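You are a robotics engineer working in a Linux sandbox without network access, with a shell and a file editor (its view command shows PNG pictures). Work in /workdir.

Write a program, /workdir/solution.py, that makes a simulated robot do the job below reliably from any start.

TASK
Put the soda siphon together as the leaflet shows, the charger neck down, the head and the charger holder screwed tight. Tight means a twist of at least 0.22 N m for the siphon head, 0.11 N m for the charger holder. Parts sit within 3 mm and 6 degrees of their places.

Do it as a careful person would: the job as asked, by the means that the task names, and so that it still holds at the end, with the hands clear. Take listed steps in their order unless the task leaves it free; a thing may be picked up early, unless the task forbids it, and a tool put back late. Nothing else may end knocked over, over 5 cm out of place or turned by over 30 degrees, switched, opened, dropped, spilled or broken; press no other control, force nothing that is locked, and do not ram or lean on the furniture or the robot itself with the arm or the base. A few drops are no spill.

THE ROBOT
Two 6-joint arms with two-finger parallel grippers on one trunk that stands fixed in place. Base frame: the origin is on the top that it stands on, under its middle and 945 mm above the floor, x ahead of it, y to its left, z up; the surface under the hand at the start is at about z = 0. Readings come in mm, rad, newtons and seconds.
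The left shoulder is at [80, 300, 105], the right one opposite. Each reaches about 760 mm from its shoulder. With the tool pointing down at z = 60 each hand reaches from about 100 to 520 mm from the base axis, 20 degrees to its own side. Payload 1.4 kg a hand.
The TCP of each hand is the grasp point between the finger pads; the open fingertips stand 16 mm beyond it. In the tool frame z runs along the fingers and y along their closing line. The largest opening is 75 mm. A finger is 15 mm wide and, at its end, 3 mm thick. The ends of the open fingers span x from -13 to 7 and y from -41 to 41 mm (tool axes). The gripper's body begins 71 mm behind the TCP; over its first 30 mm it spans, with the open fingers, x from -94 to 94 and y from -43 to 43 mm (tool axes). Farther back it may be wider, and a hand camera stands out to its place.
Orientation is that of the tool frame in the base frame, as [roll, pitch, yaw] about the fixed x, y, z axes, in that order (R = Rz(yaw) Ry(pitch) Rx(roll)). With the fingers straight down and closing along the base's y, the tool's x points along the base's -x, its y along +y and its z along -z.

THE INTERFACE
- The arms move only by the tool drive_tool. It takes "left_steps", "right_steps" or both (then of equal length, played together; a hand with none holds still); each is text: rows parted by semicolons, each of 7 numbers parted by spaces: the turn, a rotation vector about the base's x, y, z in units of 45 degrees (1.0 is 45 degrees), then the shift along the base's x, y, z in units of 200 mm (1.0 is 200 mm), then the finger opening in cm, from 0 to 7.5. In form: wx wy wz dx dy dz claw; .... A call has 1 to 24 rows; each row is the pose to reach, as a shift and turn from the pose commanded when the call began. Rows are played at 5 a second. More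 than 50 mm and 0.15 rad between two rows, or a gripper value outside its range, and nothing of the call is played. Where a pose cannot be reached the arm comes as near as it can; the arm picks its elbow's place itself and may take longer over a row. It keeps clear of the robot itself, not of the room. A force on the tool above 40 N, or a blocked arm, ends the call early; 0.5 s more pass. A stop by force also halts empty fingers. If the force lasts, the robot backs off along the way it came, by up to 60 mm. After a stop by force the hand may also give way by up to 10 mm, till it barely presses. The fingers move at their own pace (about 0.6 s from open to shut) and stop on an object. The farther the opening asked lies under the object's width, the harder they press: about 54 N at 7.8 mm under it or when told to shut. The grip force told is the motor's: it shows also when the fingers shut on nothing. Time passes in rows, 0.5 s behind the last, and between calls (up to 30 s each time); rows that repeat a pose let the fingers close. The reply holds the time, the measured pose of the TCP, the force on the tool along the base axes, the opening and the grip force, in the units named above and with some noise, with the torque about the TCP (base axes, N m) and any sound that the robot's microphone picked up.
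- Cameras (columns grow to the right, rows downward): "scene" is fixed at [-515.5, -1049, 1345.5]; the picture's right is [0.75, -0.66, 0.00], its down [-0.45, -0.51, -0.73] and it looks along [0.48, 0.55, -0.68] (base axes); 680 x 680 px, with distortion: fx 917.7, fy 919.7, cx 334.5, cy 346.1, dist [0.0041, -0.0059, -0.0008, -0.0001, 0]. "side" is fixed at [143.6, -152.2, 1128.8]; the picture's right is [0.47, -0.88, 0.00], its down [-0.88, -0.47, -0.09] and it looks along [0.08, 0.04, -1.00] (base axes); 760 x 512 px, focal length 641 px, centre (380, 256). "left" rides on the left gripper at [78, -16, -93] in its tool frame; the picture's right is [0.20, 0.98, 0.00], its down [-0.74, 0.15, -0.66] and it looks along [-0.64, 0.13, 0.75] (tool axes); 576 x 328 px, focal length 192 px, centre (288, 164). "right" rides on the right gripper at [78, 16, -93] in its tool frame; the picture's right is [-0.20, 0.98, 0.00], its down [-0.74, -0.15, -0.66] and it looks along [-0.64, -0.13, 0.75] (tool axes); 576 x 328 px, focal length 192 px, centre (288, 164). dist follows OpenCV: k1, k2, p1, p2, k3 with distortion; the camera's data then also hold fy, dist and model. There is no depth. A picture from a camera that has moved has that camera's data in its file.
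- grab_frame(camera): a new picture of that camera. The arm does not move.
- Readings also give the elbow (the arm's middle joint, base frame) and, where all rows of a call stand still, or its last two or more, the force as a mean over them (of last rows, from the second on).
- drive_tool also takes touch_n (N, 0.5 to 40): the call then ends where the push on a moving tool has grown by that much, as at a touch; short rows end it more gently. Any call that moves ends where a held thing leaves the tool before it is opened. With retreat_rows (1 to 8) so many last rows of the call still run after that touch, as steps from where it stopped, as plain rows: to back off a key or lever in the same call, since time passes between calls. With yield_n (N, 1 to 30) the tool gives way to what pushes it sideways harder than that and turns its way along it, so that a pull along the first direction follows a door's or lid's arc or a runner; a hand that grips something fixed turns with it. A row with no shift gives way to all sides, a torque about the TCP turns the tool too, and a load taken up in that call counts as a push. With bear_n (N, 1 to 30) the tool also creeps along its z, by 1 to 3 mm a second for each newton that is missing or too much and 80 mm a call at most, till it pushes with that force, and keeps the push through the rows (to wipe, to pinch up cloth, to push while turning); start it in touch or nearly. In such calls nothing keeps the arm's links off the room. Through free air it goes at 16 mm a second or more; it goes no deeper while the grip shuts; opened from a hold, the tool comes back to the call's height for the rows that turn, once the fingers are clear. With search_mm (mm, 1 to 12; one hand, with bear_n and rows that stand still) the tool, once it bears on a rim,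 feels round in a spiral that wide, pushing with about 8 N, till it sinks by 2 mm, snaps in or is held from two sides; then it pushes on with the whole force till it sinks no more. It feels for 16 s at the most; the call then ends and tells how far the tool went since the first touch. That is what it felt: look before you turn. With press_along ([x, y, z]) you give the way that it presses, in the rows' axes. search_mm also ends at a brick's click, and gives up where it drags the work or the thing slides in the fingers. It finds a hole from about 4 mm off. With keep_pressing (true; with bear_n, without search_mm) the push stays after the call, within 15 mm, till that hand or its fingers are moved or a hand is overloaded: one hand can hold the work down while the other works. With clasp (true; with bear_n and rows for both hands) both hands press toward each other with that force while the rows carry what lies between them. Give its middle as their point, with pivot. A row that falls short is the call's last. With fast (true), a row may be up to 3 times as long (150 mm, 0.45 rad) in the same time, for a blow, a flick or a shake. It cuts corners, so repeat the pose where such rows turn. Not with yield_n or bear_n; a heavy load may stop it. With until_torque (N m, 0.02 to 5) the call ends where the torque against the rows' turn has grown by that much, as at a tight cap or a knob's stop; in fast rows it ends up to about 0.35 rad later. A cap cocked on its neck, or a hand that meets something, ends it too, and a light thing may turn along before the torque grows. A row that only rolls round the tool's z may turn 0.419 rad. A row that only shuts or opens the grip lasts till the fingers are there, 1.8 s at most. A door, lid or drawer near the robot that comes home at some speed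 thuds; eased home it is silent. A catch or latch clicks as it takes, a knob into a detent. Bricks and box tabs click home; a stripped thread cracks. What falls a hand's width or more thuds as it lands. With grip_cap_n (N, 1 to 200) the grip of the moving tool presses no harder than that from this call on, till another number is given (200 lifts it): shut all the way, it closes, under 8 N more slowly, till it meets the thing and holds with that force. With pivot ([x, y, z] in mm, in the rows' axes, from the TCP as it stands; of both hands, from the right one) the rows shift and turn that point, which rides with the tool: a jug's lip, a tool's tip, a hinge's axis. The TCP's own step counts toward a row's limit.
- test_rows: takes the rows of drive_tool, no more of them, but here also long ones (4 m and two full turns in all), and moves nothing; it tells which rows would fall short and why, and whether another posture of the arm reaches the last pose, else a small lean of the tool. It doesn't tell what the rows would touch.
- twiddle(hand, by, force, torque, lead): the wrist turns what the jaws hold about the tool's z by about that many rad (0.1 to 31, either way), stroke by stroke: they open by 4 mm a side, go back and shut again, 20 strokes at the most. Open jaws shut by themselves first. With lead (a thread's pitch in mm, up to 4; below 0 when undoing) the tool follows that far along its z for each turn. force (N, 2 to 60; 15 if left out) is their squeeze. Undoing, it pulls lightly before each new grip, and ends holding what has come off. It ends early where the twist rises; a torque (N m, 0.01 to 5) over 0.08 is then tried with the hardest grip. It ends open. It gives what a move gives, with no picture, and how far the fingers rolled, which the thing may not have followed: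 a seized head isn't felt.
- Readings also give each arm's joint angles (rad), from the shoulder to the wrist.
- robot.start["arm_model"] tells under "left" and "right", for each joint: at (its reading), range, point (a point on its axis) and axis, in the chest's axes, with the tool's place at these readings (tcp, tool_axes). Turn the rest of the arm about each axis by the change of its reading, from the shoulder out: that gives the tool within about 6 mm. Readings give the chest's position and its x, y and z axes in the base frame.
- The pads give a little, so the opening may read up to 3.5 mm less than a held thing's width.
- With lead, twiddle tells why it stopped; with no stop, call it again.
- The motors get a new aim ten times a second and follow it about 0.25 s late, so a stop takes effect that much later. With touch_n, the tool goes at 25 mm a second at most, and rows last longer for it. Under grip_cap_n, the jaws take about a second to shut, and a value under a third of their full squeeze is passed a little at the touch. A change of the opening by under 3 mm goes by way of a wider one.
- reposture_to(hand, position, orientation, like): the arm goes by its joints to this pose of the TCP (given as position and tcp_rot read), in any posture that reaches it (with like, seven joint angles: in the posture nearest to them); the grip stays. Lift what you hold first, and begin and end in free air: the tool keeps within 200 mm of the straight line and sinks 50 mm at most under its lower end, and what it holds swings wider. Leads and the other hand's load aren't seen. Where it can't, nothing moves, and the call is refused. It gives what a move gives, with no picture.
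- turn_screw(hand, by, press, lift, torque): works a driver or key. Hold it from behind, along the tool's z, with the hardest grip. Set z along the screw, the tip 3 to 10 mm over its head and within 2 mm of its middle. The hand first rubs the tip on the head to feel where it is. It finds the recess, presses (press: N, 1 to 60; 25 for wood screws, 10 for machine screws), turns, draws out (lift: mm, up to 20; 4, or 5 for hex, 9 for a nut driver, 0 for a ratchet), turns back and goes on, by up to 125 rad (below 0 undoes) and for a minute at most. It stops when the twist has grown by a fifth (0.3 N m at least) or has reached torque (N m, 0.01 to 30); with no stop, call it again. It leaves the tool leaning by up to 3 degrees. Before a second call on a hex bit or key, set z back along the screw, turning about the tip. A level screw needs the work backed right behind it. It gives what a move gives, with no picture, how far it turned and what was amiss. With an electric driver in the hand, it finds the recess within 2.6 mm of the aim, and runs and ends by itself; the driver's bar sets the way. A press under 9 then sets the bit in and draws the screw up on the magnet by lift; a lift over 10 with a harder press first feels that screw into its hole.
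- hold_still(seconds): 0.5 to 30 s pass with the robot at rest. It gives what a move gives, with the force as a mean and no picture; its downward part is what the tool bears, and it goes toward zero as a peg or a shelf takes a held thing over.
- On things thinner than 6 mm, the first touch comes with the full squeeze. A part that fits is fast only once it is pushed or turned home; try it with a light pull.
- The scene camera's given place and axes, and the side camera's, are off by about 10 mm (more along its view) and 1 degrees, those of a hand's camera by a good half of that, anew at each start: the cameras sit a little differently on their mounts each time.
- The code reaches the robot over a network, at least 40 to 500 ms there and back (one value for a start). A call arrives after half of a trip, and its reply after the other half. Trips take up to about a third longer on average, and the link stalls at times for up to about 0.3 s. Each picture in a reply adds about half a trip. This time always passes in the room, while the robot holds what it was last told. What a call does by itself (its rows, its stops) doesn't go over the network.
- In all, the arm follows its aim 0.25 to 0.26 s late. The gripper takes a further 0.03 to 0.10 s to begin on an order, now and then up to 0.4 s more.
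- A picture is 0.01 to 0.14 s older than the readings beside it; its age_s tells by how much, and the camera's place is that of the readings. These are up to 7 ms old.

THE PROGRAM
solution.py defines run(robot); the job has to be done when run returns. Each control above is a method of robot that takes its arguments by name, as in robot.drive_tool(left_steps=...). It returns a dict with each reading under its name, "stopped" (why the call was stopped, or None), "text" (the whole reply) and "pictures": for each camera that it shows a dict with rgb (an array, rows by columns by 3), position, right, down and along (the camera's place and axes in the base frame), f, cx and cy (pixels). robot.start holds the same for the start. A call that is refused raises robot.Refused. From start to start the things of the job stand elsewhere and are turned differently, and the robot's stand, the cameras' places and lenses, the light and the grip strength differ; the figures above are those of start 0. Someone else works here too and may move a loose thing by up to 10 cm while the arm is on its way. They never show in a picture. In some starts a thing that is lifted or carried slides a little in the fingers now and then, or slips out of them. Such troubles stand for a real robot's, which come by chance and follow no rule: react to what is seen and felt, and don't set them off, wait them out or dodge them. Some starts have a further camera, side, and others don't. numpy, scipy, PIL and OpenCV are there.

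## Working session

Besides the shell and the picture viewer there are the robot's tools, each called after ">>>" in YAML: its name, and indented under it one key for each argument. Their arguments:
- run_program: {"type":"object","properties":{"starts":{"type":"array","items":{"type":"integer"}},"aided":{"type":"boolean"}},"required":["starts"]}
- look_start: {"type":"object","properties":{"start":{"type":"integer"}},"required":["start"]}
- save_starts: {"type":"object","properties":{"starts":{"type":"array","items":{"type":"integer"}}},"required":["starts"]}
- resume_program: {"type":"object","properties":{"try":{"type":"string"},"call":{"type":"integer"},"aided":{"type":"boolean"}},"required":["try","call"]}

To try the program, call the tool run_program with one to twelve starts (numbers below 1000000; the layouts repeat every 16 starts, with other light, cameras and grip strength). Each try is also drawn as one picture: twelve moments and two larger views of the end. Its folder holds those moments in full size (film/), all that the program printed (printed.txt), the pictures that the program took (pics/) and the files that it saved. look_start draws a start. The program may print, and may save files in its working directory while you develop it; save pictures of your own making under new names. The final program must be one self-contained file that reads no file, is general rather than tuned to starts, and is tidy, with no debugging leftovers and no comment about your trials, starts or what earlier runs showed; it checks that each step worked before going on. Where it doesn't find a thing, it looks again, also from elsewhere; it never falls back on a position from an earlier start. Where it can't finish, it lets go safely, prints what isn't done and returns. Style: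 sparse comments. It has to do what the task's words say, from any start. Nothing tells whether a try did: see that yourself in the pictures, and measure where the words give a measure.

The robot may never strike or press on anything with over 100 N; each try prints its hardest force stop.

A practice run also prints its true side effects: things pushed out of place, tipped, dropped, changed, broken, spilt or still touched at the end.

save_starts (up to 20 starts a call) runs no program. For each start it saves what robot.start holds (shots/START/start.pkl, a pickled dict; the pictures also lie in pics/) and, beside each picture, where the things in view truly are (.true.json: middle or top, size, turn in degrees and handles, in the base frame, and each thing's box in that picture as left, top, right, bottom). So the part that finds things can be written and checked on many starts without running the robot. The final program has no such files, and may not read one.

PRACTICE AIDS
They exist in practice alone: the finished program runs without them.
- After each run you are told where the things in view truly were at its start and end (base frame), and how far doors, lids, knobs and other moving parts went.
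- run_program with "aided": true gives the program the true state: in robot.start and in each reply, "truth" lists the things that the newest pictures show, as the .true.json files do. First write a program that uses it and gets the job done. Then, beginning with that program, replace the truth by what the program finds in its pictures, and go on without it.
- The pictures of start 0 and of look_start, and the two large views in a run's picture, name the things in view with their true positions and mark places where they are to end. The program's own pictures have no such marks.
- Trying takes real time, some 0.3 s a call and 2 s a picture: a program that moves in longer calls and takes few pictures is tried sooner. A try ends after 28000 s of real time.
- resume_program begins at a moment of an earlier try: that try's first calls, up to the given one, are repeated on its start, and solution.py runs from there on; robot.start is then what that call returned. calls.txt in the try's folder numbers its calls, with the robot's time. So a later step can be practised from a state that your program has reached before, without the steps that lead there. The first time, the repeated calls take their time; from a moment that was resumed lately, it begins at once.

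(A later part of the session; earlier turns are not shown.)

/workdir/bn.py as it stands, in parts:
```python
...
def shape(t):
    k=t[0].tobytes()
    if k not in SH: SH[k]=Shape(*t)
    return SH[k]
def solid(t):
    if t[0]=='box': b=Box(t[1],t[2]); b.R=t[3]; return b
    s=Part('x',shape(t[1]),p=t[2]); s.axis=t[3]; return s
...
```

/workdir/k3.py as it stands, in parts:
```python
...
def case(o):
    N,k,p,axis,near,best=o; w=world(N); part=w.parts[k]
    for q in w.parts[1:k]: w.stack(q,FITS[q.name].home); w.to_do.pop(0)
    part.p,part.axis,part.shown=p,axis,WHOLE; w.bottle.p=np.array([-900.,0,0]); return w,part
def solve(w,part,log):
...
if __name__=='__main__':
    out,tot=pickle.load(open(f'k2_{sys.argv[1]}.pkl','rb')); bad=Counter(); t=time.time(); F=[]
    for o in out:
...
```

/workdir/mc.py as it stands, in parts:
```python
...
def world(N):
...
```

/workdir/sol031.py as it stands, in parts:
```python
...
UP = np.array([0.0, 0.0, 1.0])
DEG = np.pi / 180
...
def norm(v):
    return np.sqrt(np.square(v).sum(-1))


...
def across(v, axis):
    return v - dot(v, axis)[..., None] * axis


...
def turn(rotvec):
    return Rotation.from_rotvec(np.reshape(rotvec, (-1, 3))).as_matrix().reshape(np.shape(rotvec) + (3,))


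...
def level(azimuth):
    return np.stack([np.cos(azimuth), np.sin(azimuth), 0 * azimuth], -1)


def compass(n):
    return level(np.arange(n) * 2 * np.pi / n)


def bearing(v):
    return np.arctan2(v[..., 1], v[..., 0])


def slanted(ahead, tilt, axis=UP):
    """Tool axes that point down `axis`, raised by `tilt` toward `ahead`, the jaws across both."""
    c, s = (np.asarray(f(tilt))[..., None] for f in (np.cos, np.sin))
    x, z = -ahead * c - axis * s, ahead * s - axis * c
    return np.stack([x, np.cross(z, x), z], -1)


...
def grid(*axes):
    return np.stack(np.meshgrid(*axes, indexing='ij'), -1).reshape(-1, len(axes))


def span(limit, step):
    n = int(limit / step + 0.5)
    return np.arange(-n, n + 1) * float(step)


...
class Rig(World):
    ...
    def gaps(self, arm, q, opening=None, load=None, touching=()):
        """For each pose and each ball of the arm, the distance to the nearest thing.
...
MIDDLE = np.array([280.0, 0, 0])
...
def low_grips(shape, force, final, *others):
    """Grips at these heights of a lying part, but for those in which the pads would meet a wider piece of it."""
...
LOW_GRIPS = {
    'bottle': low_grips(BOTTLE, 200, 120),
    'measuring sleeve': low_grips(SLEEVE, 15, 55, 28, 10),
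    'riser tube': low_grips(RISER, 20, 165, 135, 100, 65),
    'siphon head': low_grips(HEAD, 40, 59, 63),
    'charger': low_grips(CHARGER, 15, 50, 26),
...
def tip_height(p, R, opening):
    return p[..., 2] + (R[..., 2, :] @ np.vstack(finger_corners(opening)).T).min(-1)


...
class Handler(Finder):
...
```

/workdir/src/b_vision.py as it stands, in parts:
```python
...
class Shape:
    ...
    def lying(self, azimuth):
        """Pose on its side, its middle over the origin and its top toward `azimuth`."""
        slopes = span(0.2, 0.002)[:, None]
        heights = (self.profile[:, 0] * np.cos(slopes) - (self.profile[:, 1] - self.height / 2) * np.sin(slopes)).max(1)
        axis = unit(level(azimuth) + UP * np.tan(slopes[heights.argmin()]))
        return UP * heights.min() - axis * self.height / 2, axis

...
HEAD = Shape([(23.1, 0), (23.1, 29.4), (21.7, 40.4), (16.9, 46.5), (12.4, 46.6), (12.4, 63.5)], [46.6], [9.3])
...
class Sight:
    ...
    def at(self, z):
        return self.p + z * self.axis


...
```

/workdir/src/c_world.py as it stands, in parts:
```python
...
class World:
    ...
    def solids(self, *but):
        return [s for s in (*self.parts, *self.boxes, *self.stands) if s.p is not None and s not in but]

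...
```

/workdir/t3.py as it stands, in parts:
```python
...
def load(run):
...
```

```bash
cd /workdir && cat src/a_geom.py && cat src/c_world.py
```

```text
"""Assemble a soda siphon with two arms: sleeve, riser tube, head, charger, holder.

Lengths are in mm, angles in rad. A round part's pose is the middle of its lower end and its axis.
"""
from collections import Counter, namedtuple
from contextlib import contextmanager, suppress
from dataclasses import dataclass, field, replace
from functools import cache, cached_property, lru_cache

import cv2
import numpy as np
from numpy.lib.stride_tricks import sliding_window_view
from scipy.spatial.transform import Rotation

UP = np.array([0.0, 0.0, 1.0])
DEG = np.pi / 180


class Trouble(Exception):
    """A step did not work out."""


@contextmanager
def suppose(thing, **changes):
    """Let a thing's attributes be other than they are, for planning."""
    kept = {name: getattr(thing, name) for name in changes}
    vars(thing).update(changes)
    try:
        yield
    finally:
        vars(thing).update(kept)


def norm(v):
    return np.sqrt(np.square(v).sum(-1))


def unit(v):
    v = np.asarray(v, float)
    return v / (norm(v)[..., None] + 1e-12)


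def dot(a, b):
    return (a * b).sum(-1)


def across(v, axis):
    return v - dot(v, axis)[..., None] * axis


def skew(v):
    return np.array([[0, -v[2], v[1]], [v[2], 0, -v[0]], [-v[1], v[0], 0]])


def turn(rotvec):
    return Rotation.from_rotvec(np.reshape(rotvec, (-1, 3))).as_matrix().reshape(np.shape(rotvec) + (3,))


def rotvec(R):
    return Rotation.from_matrix(R).as_rotvec()


def swing(a, b):
    """The shortest turn that takes direction a to b, as a rotation vector."""
    c = np.cross(a, b)
    return unit(c) * np.arctan2(norm(c), dot(a, b))[..., None]


def level(azimuth):
    return np.stack([np.cos(azimuth), np.sin(azimuth), 0 * azimuth], -1)


def compass(n):
    return level(np.arange(n) * 2 * np.pi / n)


def bearing(v):
    return np.arctan2(v[..., 1], v[..., 0])


def slanted(ahead, tilt, axis=UP):
    """Tool axes that point down `axis`, raised by `tilt` toward `ahead`, the jaws across both."""
    c, s = (np.asarray(f(tilt))[..., None] for f in (np.cos, np.sin))
    x, z = -ahead * c - axis * s, ahead * s - axis * c
    return np.stack([x, np.cross(z, x), z], -1)


def basis(axis, side):
    side = unit(across(np.asarray(side, float), axis))
    return np.stack([axis, side, np.cross(axis, side)], -1)


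def grid(*axes):
    return np.stack(np.meshgrid(*axes, indexing='ij'), -1).reshape(-1, len(axes))


def span(limit, step):
    n = int(limit / step + 0.5)
    return np.arange(-n, n + 1) * float(step)


# ---------------------------------------------------------------- the arm's build

ARM_BASE = np.array([60.0, 300.0, 0.0])
SHOULDER_OUT, SHOULDER_UP, UPPER_ARM, FOREARM, FOREARM_RISE = 20.0, 105.1, 264.0, 245.0, 60.0
WRIST, HAND, CRANK = 74.0, 166.3, 44.0
JOINT_LOW = np.array([-2.56, -1.51, 0.06, -1.51, 0.06, -2.03])
JOINT_HIGH = np.array([2.99, 2.03, 3.03, 1.515, 3.08, 2.03])
FULL_OPEN = 75.0


def links(q, side):
    """Joint centres, tool place and tool axes for joint angles q (..., 6); the right arm mirrors the left."""
    out = level(-q[..., 0])
    normal = np.cross(UP, out)

    def pitched(a):
        return out * np.sin(a)[..., None] + UP * np.cos(a)[..., None]

    fore, wrist = q[..., 1] + q[..., 2], q[..., 1] + q[..., 2] + q[..., 3]
    shoulder = ARM_BASE + SHOULDER_OUT * out + SHOULDER_UP * UP
    elbow = shoulder + UPPER_ARM * pitched(q[..., 1])
    crook = elbow + FOREARM_RISE * pitched(fore - np.pi / 2)
    pitch = crook + FOREARM * pitched(fore)
    u, v = pitched(wrist), pitched(wrist - np.pi / 2)
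    yaw = pitch + WRIST * u
    s5, c5, s6, c6 = (f(q[..., i])[..., None] for i in (4, 5) for f in (np.sin, np.cos))
    z, y = u * s5 - normal * c5, normal * s5 + u * c5
    x, y = -v * c6 - y * s6, y * c6 - v * s6
    mirror = np.array([1, side, 1])
    joints = np.stack([shoulder, elbow, crook + 45 * pitched(fore), pitch, yaw + 60 * v, yaw], -2) * mirror
    return joints, (yaw + HAND * z + CRANK * x) * mirror, np.stack([x, y * side, z], -1) * mirror[:, None]


def forward(q, side):
    return links(q, side)[1:]


def inverse(p, R, side, error):
    """Joint angles for tool poses, and how far their readings stay inside the range (below 0: out of reach)."""
    mirror = np.array([1, side, 1])
    x, z = R[..., 0] * mirror, R[..., 2] * mirror
    yaw = p * mirror - HAND * z - CRANK * x - ARM_BASE
    x, z = np.broadcast_to(x, yaw.shape), np.broadcast_to(z, yaw.shape)
    q1 = -bearing(yaw)
    out = level(-q1)
    normal = np.cross(UP, out)
    q5 = np.arccos(np.clip(-dot(z, normal), -1, 1))
    wrist = np.arctan2(dot(z, out), z[..., 2]) % (2 * np.pi)
    r = dot(yaw, out) - SHOULDER_OUT - WRIST * np.sin(wrist)
    h = yaw[..., 2] - SHOULDER_UP - WRIST * np.cos(wrist)
    reach, fore = np.hypot(r, h), np.hypot(FOREARM, FOREARM_RISE)
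    bend = np.arccos(np.clip((reach ** 2 - UPPER_ARM ** 2 - fore ** 2) / (2 * UPPER_ARM * fore), -1, 1))
    q2 = np.arctan2(r, h) - np.arctan2(fore * np.sin(bend), UPPER_ARM + fore * np.cos(bend))
    q3 = bend + np.arctan2(FOREARM_RISE, FOREARM)
    v = -out * np.cos(wrist)[..., None] + UP * np.sin(wrist)[..., None]
    q6 = np.arctan2(-dot(x, np.cross(v, z)), -dot(x, v))
    q = np.stack([q1, q2, q3, wrist - q2 - q3, q5, q6], -1)
    room = np.minimum(q - error - JOINT_LOW, JOINT_HIGH - q + error).min(-1)
    return q, np.minimum(room, np.minimum(bend - 0.3, np.sin(q5) - 0.25))


def jacobian(q, side):
    """Shift and turn of the tool for each joint (6 by 6)."""
    p, R = forward(q + np.vstack([np.zeros(6), 1e-5 * np.eye(6)]), side)
    return np.hstack([p[1:] - p[0], rotvec(R[1:] @ R[0].T)]).T / 1e-5


def beads(a, b, n):
    return np.linspace(np.array(a, float), np.array(b, float), n)


def hand_balls(opening, side):
    """Balls (x, y, z, radius) that cover gripper, camera and, last, the fingers, in tool axes."""
    body = [(x, y, -84, 19) for x in (-80, -45, -10) for y in (-32, 0, 32)]
    body += [(-44, 0, z, 36) for z in (-112, -140)]
    body += list(beads((5, -8 * side, -125, 9), (64, -15 * side, -106, 9), 5)) + [(84, -17 * side, -100, 19)]
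    finger = [(-35, 14, -57, 17), (-5, 15, -55, 17), (-24, 6, -30, 11), (-2, 8, -30, 12),
              (-10, 3, -10, 8), (2, 4, -10, 8), (-4, 2, 4, 6), (3, 2, 11, 5)]
    return np.array(body + [(x, s * (y + opening / 2), z, r) for x, y, z, r in finger for s in (1, -1)])


UPPER_BALLS, LINK_BALLS, BODY_BALLS = 6, 14, 31


def arm_balls(q, side, opening, load=None):
    """Middles (..., n, 3) and radii of balls that cover the arm and what it carries."""
    joints, p, R = links(q, side)
    t = np.linspace(0, 1, UPPER_BALLS)[:, None]
    upper = joints[..., :1, :] * (1 - t) + joints[..., 1:2, :] * t
    fore = joints[..., 2:3, :] * (1 - t) + joints[..., 3:4, :] * t
    hand = hand_balls(opening, side)
    if load is not None:
        hand = np.vstack([hand, load])
    middles = p[..., None, :] + hand[:, :3] @ np.swapaxes(R, -1, -2)
    radii = np.r_[50, 44, 42, 42, 50, 56, 52, 42, 38, 38, 40, 48, 42, 44, hand[:, 3]]
    return np.concatenate([upper, fore, joints[..., 4:, :], middles], -2), radii


def corner_gap(r, h):
    return np.hypot(np.maximum(r, 0), np.maximum(h, 0)) + np.minimum(np.maximum(r, h), 0)


def ball_gap(X, balls):
    squared = dot(X, X)[..., None] - 2 * X @ balls[:, :3].T + dot(balls[:, :3], balls[:, :3])
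    return (np.sqrt(np.abs(squared)) - balls[:, 3]).min(-1)


# ---------------------------------------------------------------- what is where

CAMERA_AT = np.array([77.9, -15.7, -93.1])
CAMERA_AXES = turn(rotvec([[0.2031, 0.9792, 0], [-0.7385, 0.153, -0.6567], [-0.643, 0.1334, 0.7542]]))
JOINT_OFFSET = np.array([0.9, 0.9, 0.9, 1.2, 1.8, 1.8]) * DEG
JOINT_PLAY = np.array([0.35, 0.3, 0.3, 0.5, 0.7, 0.7]) * DEG
GATE = 6
BLOCK_HALF, PLATE_HALF = np.array([75.0, 30, 26]), np.array([36.0, 100, 10])
MAST = np.c_[beads((0, 0, 110), (-165, 0, 630), 18), np.full(18, 32.0)]


class Arm:
    """`error` holds what the joint readings lack: six lasting offsets, then six of passing play.

    The soft joints have to be commanded by `lead` beyond the readings that they are to come to."""

    def __init__(self, name, side, first):
        self.name, self.side, self.slot = name, side, slice(first, first + 12)
        self.error, self.lead = np.zeros(12), np.zeros(6)
        self.eye = CAMERA_AT * [1, side, 1]
        self.lens = np.diag([side, 1, 1]) @ CAMERA_AXES @ np.diag([1, side, 1])
        self.opening = self.width = FULL_OPEN
        self.read = self.command = self.force = self.torque = None
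        self.white = self.part = self.grip = self.way_out = None
        self.calibrated = False

    @property
    def bias(self):
        return self.error[:6] + self.error[6:]

    @property
    def q(self):
        return self.read + self.bias

    @property
    def aim(self):
        return self.command - self.lead + self.bias

    @property
    def pressing(self):
        return self.force[2] > 7 or norm(self.force[:2]) > 10

    def pose(self):
        return forward(self.q, self.side)

    def balls(self):
        X, radii = arm_balls(self.q, self.side, self.width)
        return np.c_[X.reshape(-1, 3), np.resize(radii, X.size // 3)]

    def gaze(self, X):
        p, R = self.pose()
        return unit(X - p - R @ self.eye)

    def solve(self, p, R):
        return inverse(p, R, self.side, self.bias)

    def reaching(self, p, R):
        return self.solve(p, R)[0]

    def supposed_at(self, q):
        return suppose(self, read=q - self.bias)

    def correct(self, step):
        self.error += step


class Part:
    """A round part; while `arm` carries it, its pose is kept in tool axes."""

    def __init__(self, name, shape, colour=None, coloured=None, p=None):
        self.name, self.shape, self.hull = name, shape, shape
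        self.colour, self.coloured, self.shown = colour, coloured, WHOLE
        self.p, self.axis = p, UP
        self.arm = self.slot = None
        self.lost = self.vivid = False

    def frame(self):
        return self.arm.pose() if self.arm else (np.zeros(3), np.eye(3))

    def pose(self):
        p, R = self.frame()
        return p + R @ self.p, R @ self.axis

    def at(self, z):
        p, axis = self.pose()
        return p + z * axis

    def bounds(self):
        return self.at(self.shape.height / 2), np.hypot(self.shape.height / 2, self.shape.radius) + 1

    def gap(self, X, hull=False):
        p, axis = self.pose()
        return (self.hull if hull else self.shape).gap(norm(across(X - p, axis)), (X - p) @ axis)

    def balls(self):
        """Balls that cover the part, from its lower end up, in the frame that its pose is kept in."""
        ring, balls = compass(8) @ (turn(swing(UP, self.axis))).T, []
        for z in np.linspace(4, self.hull.height - 4, int(self.hull.height / 13)):
            radius = self.hull.radius_at(z) + 1
            size = min(radius, z + 10, 31)
            middles = self.p + z * self.axis + (ring * (radius - size) if radius - size > 5 else np.zeros((1, 3)))
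            balls.append(np.c_[middles, np.full(len(middles), size)])
        return np.vstack(balls)

    def correct(self, step):
        if self.p is not None:
            self.p, self.axis = self.p + step[:3], turn(step[3:]) @ self.axis


class Box:
    lost = False

    def __init__(self, half, p=None):
        self.half, self.p, self.R, self.slot = np.array(half, float), p, np.eye(3), None

    def bounds(self):
        return self.p, norm(self.half)

    def gap(self, X, hull=False):
        d = np.abs((X - self.p) @ self.R) - self.half
        return norm(np.maximum(d, 0)) + np.minimum(d.max(-1), 0)

    def correct(self, step):
        if self.p is not None:
            self.p = self.p + across(step[:3], UP)


def carry(twist, source, target):
    """A shift and turn (6 rows) about `source`, restated about `target`."""
    return np.vstack([twist[:3] - skew(target - source) @ twist[3:], twist[3:]])


class Belief:
    """One Kalman filter over the arms' joint errors and the parts' poses."""

    def __init__(self, arms, parts):
        self.bodies = list(arms) + list(parts)
        self.P = np.diag(np.r_[JOINT_OFFSET, JOINT_PLAY, JOINT_OFFSET, JOINT_PLAY, np.zeros(6 * len(parts))] ** 2)
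        for i, part in enumerate(parts):
            part.slot = slice(24 + 6 * i, 30 + 6 * i)

    def reset(self, part, shift, lean, about=0):
        """Forget a part's past: its point at height `about` is known to `shift`, its axis to `lean`."""
        self.P[part.slot] = self.P[:, part.slot] = 0
        self.loosen(part, shift, lean, about)

    def tie(self, box, part):
        """A box's place is from now on corrected along with a part's."""
        self.P[box.slot] = self.P[part.slot]
        self.P[:, box.slot] = self.P[:, part.slot]

    def loosen(self, part, shift, lean, about=0):
        L = carry(np.diag(np.r_[np.ones(3) * shift, np.ones(3) * lean]), about * part.axis, np.zeros(3))
        self.P[part.slot, part.slot] += L @ L.T

    def wander(self, arm, travel):
        play = slice(arm.slot.start + 6, arm.slot.stop)
        keep = np.exp(-travel / 0.25)
        arm.error[6:] *= keep
        self.P[play] *= keep[:, None]
        self.P[:, play] *= keep
        self.P[play, play] += np.diag(JOINT_PLAY ** 2 * (1 - keep ** 2) + np.minimum(0.5 * travel, 0.1 * DEG) ** 2)

    def twist(self, body, X):
        """How a body moves at X with the filter's state."""
        H = np.zeros((6, len(self.P)))
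        if isinstance(body, Arm):
            H[:, body.slot] = np.tile(carry(jacobian(body.q, body.side), body.pose()[0], X), 2)
            return H
        H[:, body.slot] = carry(np.kron(np.eye(2), body.frame()[1]), body.at(0), X)
        return H + self.twist(body.arm, X) if body.arm else H

    def spread(self, a, b, X, axis=UP):
        """Covariance of two bodies' relative shift at X and their relative lean."""
        H = self.twist(a, X) - self.twist(b, X)
        H[3:] = across(H[3:].T, axis).T
        return H @ self.P @ H.T

    def doubt(self, a, b, X, axis=UP):
        C = self.spread(a, b, X, axis)
        return tuple(np.sqrt(np.linalg.eigvalsh(C[i:i + 3, i:i + 3])[-1]) for i in (0, 3))

    def update(self, H, miss, noise, gate=np.inf):
        S = np.linalg.inv(H @ self.P @ H.T + noise)
        surprise = np.sqrt(miss @ S @ miss)
        if surprise < gate:
            K = self.P @ H.T @ S
            self.P -= K @ H @ self.P
            self.P = (self.P + self.P.T) / 2
            for body in self.bodies:
                body.correct((K @ miss)[body.slot])
        return surprise

    def observe(self, arm, part, sight, eye, gate):
        ray, reach = unit(sight.pivot - eye), norm(sight.pivot - eye)
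        along, sideways = np.outer(ray, ray), np.eye(3) - np.outer(ray, ray)
        noise = np.linalg.inv(sight.info + np.diag([1e-5] * 3 + [1.0] * 3))
        miss = noise @ (sight.info + sight.prior) @ np.r_[sight.shift, rotvec(sight.R)]
        noise[:3, :3] += (0.0015 * reach) ** 2 * sideways + (0.4 / sight.girth * reach) ** 2 * along
        noise[3:, 3:] += (0.25 * DEG) ** 2 * along + (1.0 * DEG) ** 2 * sideways
        return self.update(self.twist(part, sight.pivot) - self.twist(arm, sight.pivot), miss, noise, gate)


class World:
    def __init__(self):
        self.left, self.right = self.arms = Arm('left', 1, 0), Arm('right', -1, 12)
        self.bottle, self.sleeve, self.riser, self.head, self.charger, self.holder = self.parts = (
            Part('bottle', BOTTLE, ((-0.45, 0, 0.02), (0.45, 0.08, 0.08)), (25, 130)),
            Part('measuring sleeve', SLEEVE, ((0, -0.02, -0.02), (0.5, 0.08, 0.08)), (8, 48)),
            Part('riser tube', RISER, ((-0.6, -0.5, -0.5), (0.6, 0.22, 0.18)), (162, 169)),
            Part('siphon head', HEAD, ((-1.25, 0, -0.03), (0.5, 0.1, 0.1)), (6, 36)),
            Part('charger', CHARGER, ((-0.7, 0.22, 0.7), (0.6, 0.13, 0.22)), (26, 58)),
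            Part('charger holder', HOLDER, ((-0.8, 0.95, 0.03), (0.6, 0.3, 0.15)), (10, 54)))
        self.head.hull = HEAD_WITH_LEVER
        self.charger.vivid = self.holder.vivid = True
        self.block, self.leaflet = self.boxes = Box(BLOCK_HALF), Box((157, 218, 49))
        self.belief = Belief(self.arms, self.parts + self.boxes)
        self.stands = [Part('stand', Shape([(r, 0), (r, 100)]), p=np.array(p, float))
                       for r, p in ((52, ARM_BASE), (52, ARM_BASE * [1, -1, 1]), (54, (0, 0, 0)))]
        self.stands += [Box(PLATE_HALF, ARM_BASE * [1, side, 1] + PLATE_HALF * UP) for side in (1, -1)]
        self.readings = None

    def other(self, arm):
        return self.right if arm is self.left else self.left

    def solids(self, *but):
        return [s for s in (*self.parts, *self.boxes, *self.stands) if s.p is not None and s not in but]

    def blockers(self, *but):
        return [s for s in self.solids(*but) if not s.lost]

    def note(self, reply):
        self.readings = {name: value for name, value in reply.items() if name != 'pictures'}
        for arm in self.arms:
            read = np.array(reply[arm.name + '_joint angles'], float)[[0, 1, 3, 4, 5, 6]]
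            if arm.read is not None:
                self.belief.wander(arm, np.maximum(np.abs(read - arm.read) - 0.001, 0))
            arm.read, arm.width = read, reply[arm.name + '_gripper_width']
            arm.force, arm.torque = (np.array(reply[arm.name + key], float) for key in ('_force', '_ft_torque'))

    def hand_view(self, arm, picture):
        """A hand's picture. The camera's seat on the hand is settled by how it sees the open fingers."""
        view = View(picture)
        view.eye, view.R = arm.eye, arm.lens
        if not arm.calibrated and arm.width > FULL_OPEN - 1:
            sight = find_fingers(view)
            if sight.quality > 0.5:
                arm.eye, arm.lens, arm.calibrated = arm.eye - sight.R.T @ sight.shift, arm.lens @ sight.R, True
            view = View(picture)
            view.eye, view.R = arm.eye, arm.lens
        for piece in finger_corners(arm.width) + [HOUSING]:
            view.cover(piece)
        self.aim(arm, view)
        return view

    def aim(self, arm, view, part=None):
        """Give a hand's picture its camera's present place, and tell it what stands in the way."""
        p, R = arm.pose()
        view.eye, view.R, view.white = p + R @ arm.eye, arm.lens @ R.T, arm.white
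        view.balls = np.vstack([self.other(arm).balls(), arm.balls()[:2 * UPPER_BALLS], MAST])
        view.solids = self.blockers(part)

    def sight(self, arm, view, part):
        self.aim(arm, view, part)
        middle = part.at(np.clip(part.shown, 0, part.shape.height).mean())
        doubt, lean = self.belief.doubt(part, arm, middle, part.pose()[1])
        return find_round(view, part, doubt + 1.5, lean + 1.0 * DEG)

    def see(self, arm, view, part, stricter=0):
        """Look for a part where it is believed to be; if it is there, learn from it."""
        sight = self.sight(arm, view, part)
        sure = part.arm or part is self.bottle and sight.count > 60
        good = sight.quality > (0.38 if sure else 0.44) + stricter and sight.count >= 20
        return good and self.belief.observe(arm, part, sight, view.eye, GATE) < GATE

    def unsettle(self, part, shift, lean):
        """Allow that a part has slid between the jaws, or else over the counter."""
        normal, about = (np.array([0, 1, 0]), -part.p @ part.axis) if part.arm else (UP, part.shape.height / 2)
        self.belief.loosen(part, shift * (1 - 0.9 * normal), lean * (0.1 + 0.9 * normal), about)

    def follow(self, arm, view, part):
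        """Like `see`, but the part may have slid a little. A held one that is mostly hidden is not sought farther."""
        if self.see(arm, view, part):
            return True
        if part.arm and len(view.visible(*view.edge_points(part.shape, *part.pose()))[0]) < 30:
            return False
        kept = self.belief.P.copy()
        self.unsettle(part, 6, 8 * DEG)
        seen = self.see(arm, view, part, 0.1)
        if not seen:
            self.belief.P = kept
        return seen
```

```bash
cd /workdir && cat mc.py k2.py && cat src/e_search.py && sed -n 1,110p src/b_vision.py
```

```text
# how often can a dropped part be taken?  mc.py N [code]
import pickle,glob,sys,json,time
exec(''.join(open(f).read() for f in sorted(glob.glob('/workdir/src/[a-z]_*.py'))))
np.set_printoptions(precision=1,suppress=True,linewidth=220)
NM={'siphon bottle':'bottle','measuring sleeve':'sleeve','riser tube':'riser','gas charger':'charger','siphon head':'head','charger holder':'holder'}
def world(N):
    st=pickle.load(open(f'/workdir/shots/{N}/start.pkl','rb')); T={}
    for f in glob.glob(f'/workdir/shots/{N}/pics/000_*.true.json'):
        for t in json.load(open(f))['things']: T[NM.get(t['name'],t['name'])]=t
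    class R: start=st
    w=Job(R)
    for k in NM.values(): getattr(w,k).p=np.r_[T[k]['centre'][:2],round(T[k]['foot_top_z'][0])].astype(float)
    w.riser.shown,w.charger.shown=(47,999),(17,999)
    w.block.p=np.array(T['parts block']['centre'],float); w.block.R=turn(UP*T['parts block']['yaw']*DEG)
    x,y=T['leaflet']['centre'][:2]; yaw=(T['leaflet']['yaw']+90)*DEG; board=BOARD@turn(yaw*UP).T+[x,y,0]
    w.leaflet.R=turn(yaw*UP)@basis(unit(BOARD[3]-BOARD[0]),[0,-1,0]); w.leaflet.p=board.mean(0)+37*w.leaflet.R[:,2]
    for a in w.arms: a.read=w.parked(a)
    return w
def cases(n,seed=0):
    rng=np.random.default_rng(seed)
    for i in range(n):
        N=[2,3,4,6,7,8,9,10,15,2][i//5%10]; w=world(N); k=i%5; part=w.parts[1+k]
        for p in w.parts[1:1+k]: w.stack(p,FITS[p.name].home); w.to_do.pop(0)
        t=rng.uniform(0,1); m=across(part.p*(1-t)+w.bottle.p*t+rng.normal(size=3)*55,UP); az=rng.uniform(0,2*np.pi); d=level(rng.uniform(0,2*np.pi)); part.shown=WHOLE
        foot,part.axis=part.shape.lying(az)
        for s in range(300):
            part.p=foot+m+d*s*2; zs=np.linspace(2,part.shape.height-2,12); X=part.p+zs[:,None]*part.axis
            G=[(o.gap(X)-part.shape.radius_at(zs)).min() for o in w.solids(part)]
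            if min(G)>0: break
        o=w.solids(part)[np.argmin(G)]; yield i,N,w,part,getattr(o,'name','block' if o is w.block else 'leaflet'),min(G)
if __name__=='__main__':
    C=Counter()
    for i,N,w,part,near,g in cases(int(sys.argv[1])):
        takes=w.takes(part); best=max(t.merit for t in takes.values()); C[part.name,'ok' if best>.3 else 'tight' if best>0 else 'no']+=1
        if best<=0: print(i,N,part.name,part.at(part.shape.height/2),part.axis,near,'%.0f'%g,'bottle %.0f'%norm((part.at(part.shape.height/2)-w.bottle.p)[:2]))
    print(sorted(C.items()))
from mc import *
import copy
WS={}
def drops(n,seed=0):
    rng=np.random.default_rng(seed)
    for i in range(n):
        N=[2,3,4,6,7,8,9,10,15][i//5%9]; w=world(N); k=i%5; part=w.parts[1+k]
        for p in w.parts[1:1+k]: w.stack(p,FITS[p.name].home); w.to_do.pop(0)
        t=rng.uniform(0,1); m=across(part.p*(1-t)+w.bottle.p*t+rng.normal(size=3)*25,UP); a=rng.uniform(0,2*np.pi); d=level(a); part.shown=WHOLE
        az=a+np.pi/2*rng.choice([-1,1])+rng.normal()*(1.2 if part is w.head else .5)
        foot,part.axis=part.shape.lying(az); far=rng.exponential([70,50,150,90,100][k]); zs=np.linspace(2,part.shape.height-2,12)
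        obs=w.solids(part,w.leaflet); free=None; hit=None
        for s in np.arange(0,600,2.):
            X=foot+m+d*s+zs[:,None]*part.axis
            G=[(o.gap(X)-part.shape.radius_at(zs)).min()+(14 if any(o is b for b in w.stands[:2]) else 0) for o in obs]
            G.append((w.leaflet.gap(X)-part.shape.radius_at(zs)).min()+10)
            if min(G)>0:
                free=s
                if s>far: break
            elif free is not None: hit=(obs+[w.leaflet])[np.argmin(G)]; break
        if free is None: continue
        part.p=foot+m+d*free
        if not on_counter(part.p[None])[0] or part.p[0]>600: continue
        yield i,N,w,part,'-' if hit is None else getattr(hit,'name','block' if hit is w.block else 'leaflet' if hit is w.leaflet else 'plate')
if __name__=='__main__':
    out=[]; tot=Counter()
    for i,N,w,part,near in drops(int(sys.argv[1]),int(sys.argv[2])):
        tot[part.name]+=1; best=top_merit(w.takes(part))
        if best<=POOR: out.append((N,w.parts.index(part),part.p,part.axis,near,best))
    pickle.dump((out,tot),open(f'k2_{sys.argv[2]}.pkl','wb')); print(tot,Counter((o[1],o[4]) for o in out))
# ---------------------------------------------------------------- finding things

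TOUR = np.array([[5, -15, 94, 82, 116, 87], [38, -7, 86, 79, 88, -6], [70, -1, 82, 80, 70, 59],
                 [77, -6, 87, 81, 96, -86], [84, -3, 100, 76, 139, -109], [30, -39, 120, 82, 120, -110]]) * DEG
COUNTER = grid(np.arange(0, 450, 15.0), np.arange(-400, 450, 15.0), [0.0])
FRINGES = np.array([(x, side * y, 0.0) for x, y in ((40, 140), (480, 170), (260, 500)) for side in (1, -1)])
HOLE_PITCH = 50
BLOCK_TOP = np.array([(1, 1, 2), (-1, 1, 2), (-1, -1, 2), (1, -1, 2)]) * BLOCK_HALF
BOARD = np.array([(-95.0, 210, 1), (-95, -210, 1), (53, -210, 267), (53, 210, 267)])


def on_counter(X):
    return (X[:, 0] > -70) & (X[:, 0] < 620) & (np.abs(X[:, 1]) < 650)


def unlike(rays, earlier):
    """How far lines of sight differ from those used earlier."""
    return 2 * np.minimum(norm(rays[:, None] - np.array(earlier)).min(1), 1) if earlier else 0


@dataclass
class Shot:
    arm: Arm
    readings: dict
    picture: dict
    sights: dict


class Finder(Rig):
    def rests(self, part, fallen):
        """The poses that a part may rest in over the origin: foot, axis and the heights that show."""
        sunk = {self.riser: 6, self.charger: 36}.get(part)
        rests = [(sunk * UP, UP, (2 * BLOCK_HALF[2] + 1 - sunk, 999)) if sunk else (0 * UP, UP, WHOLE)]
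        if fallen:
            azimuths = np.linspace(0, 2 * np.pi, int(min(part.shape.height / 2.4, 60)), endpoint=False)
            rests += [(*part.shape.lying(a), WHOLE) for a in azimuths]
            if part in (self.sleeve, self.head):
                rests.append((part.shape.height * UP, -UP, WHOLE))
            if part is self.charger:
                rests += [(rests[0][0], unit(UP + 0.35 * ahead), rests[0][2]) for ahead in compass(8)]
        return rests

    def shoot(self, arm, parts, fallen, within=on_counter):
        shot = Shot(arm, self.readings, self.picture(arm), {})
        view = self.hand_view(arm, shot.picture)
        bare = view.visible(COUNTER, COUNTER)[0]
        if len(bare) > 100 or len(bare) and arm.white is None:
            arm.white = view.white = np.median(view.read(view.rgb, view.pixels(bare)), 0)
        for part in parts:
            sights = [] if view.white is None else scan(view, part, self.rests(part, fallen), within)
            shot.sights[part] = [s for s in sights if not fallen or min(b.gap(s.pivot) for b in self.stands) > 4]
        return shot

    def tour(self, parts, fallen):
        """Let both hands look over the whole counter."""
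        shots = []
        for arm in self.arms:
            for q in TOUR[self.gaps(arm, TOUR).min(-1) > 15]:
                self.travel(arm, q)
                shots.append(self.shoot(arm, parts, fallen))
            self.park(arm)
        return shots

    def replay(self, shots):
        now = self.readings
        for i, shot in enumerate(shots):
            self.note(shot.readings)
            yield i, shot.arm, self.hand_view(shot.arm, shot.picture)
        self.note(now)

    def agree(self, shots, part):
        """Put a part where its sightings agree best; returns the numbers of the shots that bear that out."""
        found = [(i, s) for i, shot in enumerate(shots) for s in shot.sights[part] if s.merit > 0.3]
        if not found:
            return []
        number, merit, reach, foot, axis = map(np.array, zip(*((i, s.merit, s.reach, *s.rest[:2]) for i, s in found)))
        middle = foot + axis * np.mean(part.coloured)
        apart = norm(middle[:, None] - middle) / (0.13 * np.hypot(reach[:, None], reach))
        weight = np.exp(-apart ** 2 - (norm(axis[:, None] - axis) / 0.4) ** 2) * (merit - 0.3)
        support = np.array([(weight * (number == i)).max(1) for i in range(len(shots))]).T
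        best = support.sum(1).argmax()
        if support[best].sum() < 0.3:
            return []
        weight = weight[best] / reach ** 2
        part.p, part.axis, part.shown = found[weight.argmax()][1].rest
        part.p = part.p + across(weight @ middle / weight.sum() - part.at(np.mean(part.coloured)), UP)
        self.rest(part, 20)
        return np.flatnonzero(support[best] > 0.03)

    def rest(self, part, doubt):
        """A part has come to rest on the counter or in the block, within `doubt` of where it is believed to be."""
        lying, lever = abs(part.axis[2]) < 0.5, part is self.head
        lean = 8 if lying and lever else 4 if part.shown != WHOLE else 1.5 if lying or part is self.sleeve else 0.3
        shift = np.array([doubt, doubt, 3 if lying and lever else 0.5])
        self.belief.reset(part, shift, np.array([lean, lean, 10]) * DEG, np.mean(part.coloured) * lying)

    def find(self, shots, parts):
        """Find parts in shots, and measure them anew in the shots that show them; returns those still missing."""
        showing = {part: self.agree(shots, part) for part in parts}
        seen = set()
        for i, arm, view in self.replay(shots):
            seen |= {part for part in parts if i in showing[part] and self.see(arm, view, part)}
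        for part in parts:
            part.lost = part not in seen
            if part.lost:
                part.p = None
        return [part for part in parts if part.lost]

    def fit_frame(self, shots, corners, places, steps):
        """The place (x, y, turn) of a rectangle: the best of those given, then of others round it."""
        for slack in (3, 1):
            score = sum(frame_score(view, corners, places, slack) for _, _, view in self.replay(shots))
            best = places[score.argmax()]
            places = best + grid(*(span(1.5 * step, step / 4) for step in steps))
        return best

    def find_block(self, shots, part):
        x, y, offset, yaw = grid([-5, 0, 5], [-5, 0, 5], [0, HOLE_PITCH], span(np.pi, 4 * DEG)).T
        places = np.c_[part.p[:2] + np.c_[x, y] + offset[:, None] * level(yaw)[:, :2], yaw]
        x, y, yaw = self.fit_frame(shots, BLOCK_TOP, places, (4, 4, 3 * DEG))
        self.block.p, self.block.R = np.array([x, y, BLOCK_HALF[2]]), turn(yaw * UP)
        self.belief.tie(self.block, part)

    def find_leaflet(self, shots):
        places = grid(np.arange(380, 700, 16.0), span(500, 16), span(28 * DEG, 4 * DEG))
        x, y, yaw = self.fit_frame(shots, BOARD, places, (16, 16, 4 * DEG))
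        self.leaflet.R = turn(yaw * UP) @ basis(unit(BOARD[3] - BOARD[0]), [0, -1, 0])
        self.leaflet.p = np.array([x, y, 0]) + turn(yaw * UP) @ BOARD.mean(0) + 37 * self.leaflet.R[:, 2]
        self.belief.tie(self.leaflet, self.bottle)

    def survey(self):
        for arm in self.arms:
            if arm.name in self.robot.start['pictures']:
                self.hand_view(arm, self.robot.start['pictures'][arm.name])
            self.rise(arm)
        for arm in self.arms:
            self.travel(arm, TOUR[0], FULL_OPEN)
        shots = self.tour(self.parts, False)
        self.find(shots, self.parts)
        self.find_leaflet(shots)
        if not (self.riser.lost and self.charger.lost):
            self.find_block(shots, self.charger if self.riser.lost else self.riser)

    def peer(self, part, shots, spot):
        """Add shots of a spot on the counter, pausing after each hand's."""
        spot, rays = across(spot, UP), []
        for arm in sorted(self.arms, key=lambda a: -a.side * spot[1]):
            before = len(shots)
            for _ in range(2):
                with suppress(Trouble):
                    q = self.viewpoint(arm, spot + 20 * UP, [290, 340], [38, 50, 62, 74],
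                                       lambda ray: unlike(ray, rays) - ray[:, 2])
                    self.travel(arm, q, FULL_OPEN)
                    shots.append(self.shoot(arm, [part], True, lambda X: on_counter(X) & (norm(X - spot) < 280)))
                    rays.append(arm.gaze(spot))
            if len(shots) > before:
                self.park(arm)
                yield

    def search(self, part, shots):
        """Add shots, pausing now and then: of a part's last place, the whole counter and its fringes."""
        followed = []

        def follow_up():
            clues = [s for shot in shots for s in shot.sights[part]
                     if s.merit > 0.4 and all(norm(s.pivot - spot) > 50 for spot in followed)]
            if clues:
                followed.append(max(clues, key=lambda s: s.merit).pivot)
                yield from self.peer(part, shots, followed[-1])

        if part.p is not None and part is not self.bottle:
            yield from self.peer(part, shots, part.at(part.shape.height / 2))
            yield from follow_up()
        shots += self.tour([part], True)
        yield
        yield from follow_up()
        for spot in FRINGES if part is not self.bottle else ():
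            yield from self.peer(part, shots, spot)
            yield from follow_up()

    def locate(self, part):
        shots = []
        if all(self.find(shots, [part]) for _ in self.search(part, shots)):
            raise Trouble(f'the {part.name} is nowhere to be seen')
        if part.shown != WHOLE and (self.block.p is None or self.block.gap(part.at(8)) > -8):
            self.find_block(shots, part)


# ---------------------------------------------------------------- round parts in pictures

class Shape:
    """A solid of revolution: (radius, height) from the bottom up, the heights of its creases, its top holes."""

    def __init__(self, profile, creases=(), holes=()):
        self.profile = np.array(profile, float)
        self.creases, self.holes = tuple(creases), tuple(holes)
        self.radius, self.height = self.profile.max(0)

    def radius_at(self, z):
        heights = np.maximum.accumulate(self.profile[:, 1]) + 1e-6 * np.arange(len(self.profile))
        return np.interp(z, heights, self.profile[:, 0], left=-99, right=-99)

    def gap(self, r, z):
        """About the distance of points (radius, height) from the surface; below 0 inside."""
        a, b = self.profile[:-1], self.profile[1:]
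        r, z = r[..., None], z[..., None]
        h = np.maximum(a[:, 1] - z, z - b[:, 1])
        return corner_gap(r - np.maximum(a[:, 0], b[:, 0]), h).min(-1)

    def topped(self, part, z):
        """This shape with another one set into or onto it, its lower end at height z."""
        upper = part.profile + [0, z]
        if part.profile[0, 0] > self.radius_at(z + 1):
            joint = [self.profile[self.profile[:, 1] < z], [(self.radius_at(z - 0.01), z)], upper]
        else:
            joint = [self.profile, [(part.radius_at(self.height - z - 1), self.height)],
                     upper[upper[:, 1] > self.height - 0.01]]
        profile = np.vstack(joint)
        profile = profile[np.r_[True, norm(np.diff(profile, axis=0)) > 0.05]]
        return Shape(profile, self.creases + tuple(c + z for c in part.creases), part.holes)

    def lying(self, azimuth):
        """Pose on its side, its middle over the origin and its top toward `azimuth`."""
        slopes = span(0.2, 0.002)[:, None]
        heights = (self.profile[:, 0] * np.cos(slopes) - (self.profile[:, 1] - self.height / 2) * np.sin(slopes)).max(1)
        axis = unit(level(azimuth) + UP * np.tan(slopes[heights.argmin()]))
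        return UP * heights.min() - axis * self.height / 2, axis

    @lru_cache(3000)
    def outline(self, out, up, step):
        """Visible edge points and their tangents for an eye `out` along x from the axis and `up` above the bottom."""
        P = np.vstack([[0, self.profile[0, 1]], self.profile, [0, self.height]])
        d = np.diff(P, axis=0)
        length = norm(d)
        nr, nz = d[:, 1] / length, -d[:, 0] / length
        cos = (P[:-1, 0] - nz * (up - P[:-1, 1]) / np.maximum(nr, 1e-9)) / out
        points, tangents = [np.zeros((0, 3))], [np.zeros((0, 3))]
        for k in np.flatnonzero((nr > 1e-3) & (np.abs(cos) < 1)):
            n = max(1, round(length[k] / step))
            rz = P[k] + ((np.arange(n) + 0.5) / n)[:, None] * d[k]
            for sign in (1, -1):
                lift = np.array([[cos[k], sign * np.sqrt(1 - cos[k] ** 2), 0], UP])
                points.append(rz @ lift)
                tangents.append(np.tile(d[k] @ lift / length[k], (n, 1)))
        rings = [(*P[k], k) for k in range(1, len(P) - 1)]
        if up > self.height + 0.15 * out:
            rings += [(r, self.height, 0) for r in self.holes]
        for r, z, k in rings:
            n = max(8, int(2 * np.pi * r / step))
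            a = (np.arange(n) + 0.5) * 2 * np.pi / n
            if k:
                below, above = (nr[j] * (out * np.cos(a) - r) + nz[j] * (up - z) > 0 for j in (k - 1, k))
                convex = d[k - 1, 0] * d[k, 1] > d[k - 1, 1] * d[k, 0]
                crease = any(abs(z - c) < 0.01 for c in self.creases)
                a = a[((below ^ above) & convex) | (below & above & crease)]
            points.append(r * level(a) + z * UP)
            tangents.append(level(a + np.pi / 2))
        X, T = np.vstack(points), np.vstack(tangents)
        ray = X[:, None] + unit([out, 0, up] - X)[:, None] * np.geomspace(1.5, 2.5 * self.radius + 20, 14)[:, None]
        seen = (np.hypot(ray[..., 0], ray[..., 1]) > self.radius_at(ray[..., 2]) - 0.3).all(1)
        return X[seen], T[seen]


BOTTLE = Shape([(42, 0), (42, 5), (40, 9.5), (29.1, 9.7), (29, 138.4), (28.2, 145.3), (26.9, 149.9), (23.7, 156.3),
                (20.7, 160.4), (17.4, 164.7), (17.3, 178), (16.2, 180)], [9.7], [12.3])
SLEEVE = Shape([(11, 0), (11, 50.7), (15.8, 50.7), (15.8, 59)], [50.7, 59], [4.8])
RISER = Shape([(3.5, 0), (3.5, 160.8), (14.3, 160.8), (14.3, 170)])
HEAD = Shape([(23.1, 0), (23.1, 29.4), (21.7, 40.4), (16.9, 46.5), (12.4, 46.6), (12.4, 63.5)], [46.6], [9.3])
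CHARGER = Shape([(4, 0), (4, 8), (9, 16), (9, 60), (8.1, 62.9), (6.1, 64.5)])
HOLDER = Shape([(16.7, 0), (16.7, 55), (16, 58.4), (14.6, 61.3), (9.8, 63.8), (4, 65)])
HEAD_WITH_LEVER = Shape([(23, 0), (23, 8), (55, 8), (55, 45), (20, 45), (17, 49), (13, 49), (13, 64)])
WHOLE = (-1, 999)

FINGER = np.array([(7.7, 0, 15.7), (-6.8, 0, 11.9), (-48.1, 0, -45), (7.4, 1.95, 17.35), (7.7, 7.3, -12.95),
                   (7.8, 22, -48), (8, 29, -60), (8, 0, -72), (8, 29, -72), (-60, 0, -70)])
FINGER_EDGES = [(0, 1, 3), (1, 2, 14), (3, 4, 7), (4, 5, 10)]
HOUSING = grid((-80, 12), (-60, 60), (-66, -110))


def finger_corners(opening):
    return [(FINGER + [0, opening / 2, 0]) * [1, s, 1] for s in (1, -1)]


DIRECTIONS, SLIDE = 12, 12
TINTS = np.array([[1 / 3, 1 / 3, 1 / 3], [1, -1, 0], [0, 1, -1]]).T


@cache
def slides(reach):
    return grid(span(reach, 1), span(reach, 1))


def in_sight(eye, X, balls, solids):
    """Which lines from `eye` to X miss all balls and solids."""
    ray, length = unit(X - eye), norm(X - eye)[:, None]
    to = balls[:, :3] - eye[..., None, :]
    t = dot(ray[:, None], to)
    clear = ~((dot(to, to) - t ** 2 < balls[:, 3] ** 2) & (t > 0) & (t < length)).any(1)
```

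```bash
cd /workdir && cp -r src src_031 && cat ed.py && cat > k4.py <<'EOF'
from k3 import *
import os
MODE=sys.argv[2]
def shoves(self, part):
    balls, middle = part.balls(), part.at(part.shape.height / 2)
    X, radii = balls[:, :3] - middle, balls[:, 3]
    rolls=[0,90,180,270] if 'r' in MODE else [0,180] if 'n' in MODE else [0]
    azimuth, tilt, roll = grid(span(np.pi, 20 * DEG), np.array([0, 20, 40, 55]) * DEG, np.array(rolls)*DEG).T
    R, height = slanted(level(azimuth), tilt)@turn(roll[:,None]*UP), 0.75 * part.shape.height if part.axis[2] < -0.9 else 4
    p = across(middle - 16 * R[..., 2], UP) + np.outer(height - tip_height(0 * UP, R, 0), UP)
    for far in ([45,22] if 's' in MODE else [45]):
      n=0
      for ahead in compass(16):
        back = (radii - X @ ahead)[np.abs(X @ np.cross(UP, ahead)) < radii + 8].max()
        slid = middle + X + np.linspace(0, back + far, 5)[:, None, None] * ahead
        clear = np.array([(solid.gap(slid, hull=True) - radii).min(-1) for solid in self.solids(part)])
        if (clear < np.minimum(clear[:, :1], 8) - 3).any():
            continue
        gain = min(clear[:, -1].min(), 90) / 60 - max(norm(slid[-1].mean(0) - MIDDLE) - 130, 0) / 60
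        start, end = p - (back + 12) * ahead, p + far * ahead
        up=40 if 'u' in MODE else 70
        stops = np.array([start + up * UP, start + 30 * UP, start, (start + end) / 2, end, end + up * UP])
        for arm in self.arms:
            q, room = arm.solve(stops, R)
            ok = np.flatnonzero(room.min(0) > 0.04)
            gap = np.r_[self.gaps(arm, q[:3, ok], 0), self.gaps(arm, q[3:, ok], 0, touching=[part])].min((0, 2))
            merit = np.minimum(gap, 14) / 10 + 2 * np.minimum(room.min(0)[ok], 0.2) - 0.3 * tilt[ok] + gain
            n+=(gap>2).sum()
            yield from ((m, arm, R[i], start[i], end[i]) for m, i in zip(merit[gap > 2], ok[gap > 2]))
      if n: break
Handler.shoves=shoves
if 'h' in MODE: LOW_GRIPS['siphon head']=low_grips(HEAD,40,59,63,10)
out,tot=pickle.load(open(f'k2_{sys.argv[1]}.pkl','rb')); bad=Counter(); t=time.time()
out=[o for o in out if o[4]!='-']
w=world(6); foot,ax=HEAD.lying(154*DEG); out.append((6,3,foot+[123.,-285,0],ax,'246',0))
for o in out:
    w,part=case(o); log=[]; mid=part.at(part.shape.height/2)
    if not solve(w,part,log): bad[o[4]]+=1; print(o[0],part.name[-6:],mid[:2],'az%.0f'%(bearing(o[3])/DEG),o[4],*log,end=' | ')
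print('\n',MODE,len(out),bad,sum(bad.values()),'%.0fs'%(time.time()-t))
EOF
export OMP_NUM_THREADS=1; (python3 k4.py 0 x; python3 k4.py 0 n; python3 k4.py 0 rs) > v/k0.txt 2>&1 & (python3 k4.py 1 x; python3 k4.py 1 n; python3 k4.py 1 rs) > v/k1.txt 2>&1; wait; cat v/k0.txt v/k1.txt
```

```text
def _p(f): return '/workdir/src/'+f+('' if f.endswith('.py') else '.py')
def sub(f,a,b,n=1):
    s=open(_p(f)).read(); assert s.count(a)>=1,(f,a); assert n==0 or s.count(a)==n,(f,a,s.count(a)); open(_p(f),'w').write(s.replace(a,b))
def between(f,a,b,new):
    s=open(_p(f)).read(); i=s.index(a); j=len(s) if b is None else s.index(b,i); open(_p(f),'w').write(s[:i]+new+s[j:])
15 sleeve [463.8 -97. ] az52 leaflet | 15 sleeve [ 211.8 -161.1] az155 siphon head | 3 harger [ 453.  -101.4] az-147 leaflet | 3 holder [ 114.6 -250.9] az90 plate | 6 n head [ 123. -285.] az154 246 | 
 x 95 Counter({'leaflet': 2, 'siphon head': 1, 'plate': 1, '246': 1}) 5 16s
15 sleeve [463.8 -97. ] az52 leaflet | 15 sleeve [ 211.8 -161.1] az155 siphon head | 3 harger [ 453.  -101.4] az-147 leaflet | 3 holder [ 114.6 -250.9] az90 plate | 6 n head [ 123. -285.] az154 246 | 
 n 95 Counter({'leaflet': 2, 'siphon head': 1, 'plate': 1, '246': 1}) 5 18s
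15 sleeve [ 211.8 -161.1] az155 siphon head | 3 harger [ 453.  -101.4] az-147 leaflet l0:75 l-23:69 | 3 holder [ 114.6 -250.9] az90 plate | 6 n head [ 123. -285.] az154 246 | 
 rs 95 Counter({'siphon head': 1, 'leaflet': 1, 'plate': 1, '246': 1}) 4 33s
4 n head [396.5 102.9] az62 block | 7 n head [ 440.8 -211.1] az85 leaflet r90:79 r90:79 | 9 n head [ 135.7 -271.7] az-157 plate | 3 n head [119.3 225.4] az99 plate | 8 sleeve [119.2 269.4] az68 plate | 8 n head [ 139.1 -310.8] az166 stand | 2 holder [ 115.7 -320.7] az85 plate | 6 n head [ 294.5 -189.2] az-169 charger holder | 4 n head [410.9  -5.3] az97 leaflet r90:79 | 6 holder [ 125.6 -309.2] az-65 plate | 7 sleeve [ 123.9 -255.2] az-54 plate | 6 n head [ 123. -285.] az154 246 | 
 x 92 Counter({'plate': 6, 'leaflet': 2, 'block': 1, 'stand': 1, 'charger holder': 1, '246': 1}) 12 14s
4 n head [396.5 102.9] az62 block | 7 n head [ 440.8 -211.1] az85 leaflet r90:79 r90:79 | 9 n head [ 135.7 -271.7] az-157 plate | 3 n head [119.3 225.4] az99 plate | 8 sleeve [119.2 269.4] az68 plate | 8 n head [ 139.1 -310.8] az166 stand | 2 holder [ 115.7 -320.7] az85 plate | 6 n head [ 294.5 -189.2] az-169 charger holder | 4 n head [410.9  -5.3] az97 leaflet r90:79 | 6 holder [ 125.6 -309.2] az-65 plate | 7 sleeve [ 123.9 -255.2] az-54 plate | 6 n head [ 123. -285.] az154 246 | 
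 n 92 Counter({'plate': 6, 'leaflet': 2, 'block': 1, 'stand': 1, 'charger holder': 1, '246': 1}) 12 16s
4 n head [396.5 102.9] az62 block | 3 n head [119.3 225.4] az99 plate | 8 sleeve [119.2 269.4] az68 plate | 2 holder [ 115.7 -320.7] az85 plate | 4 n head [410.9  -5.3] az97 leaflet r90:79 | 6 n head [ 123. -285.] az154 246 | 
 rs 92 Counter({'plate': 3, 'block': 1, 'leaflet': 1, '246': 1}) 6 28s
```

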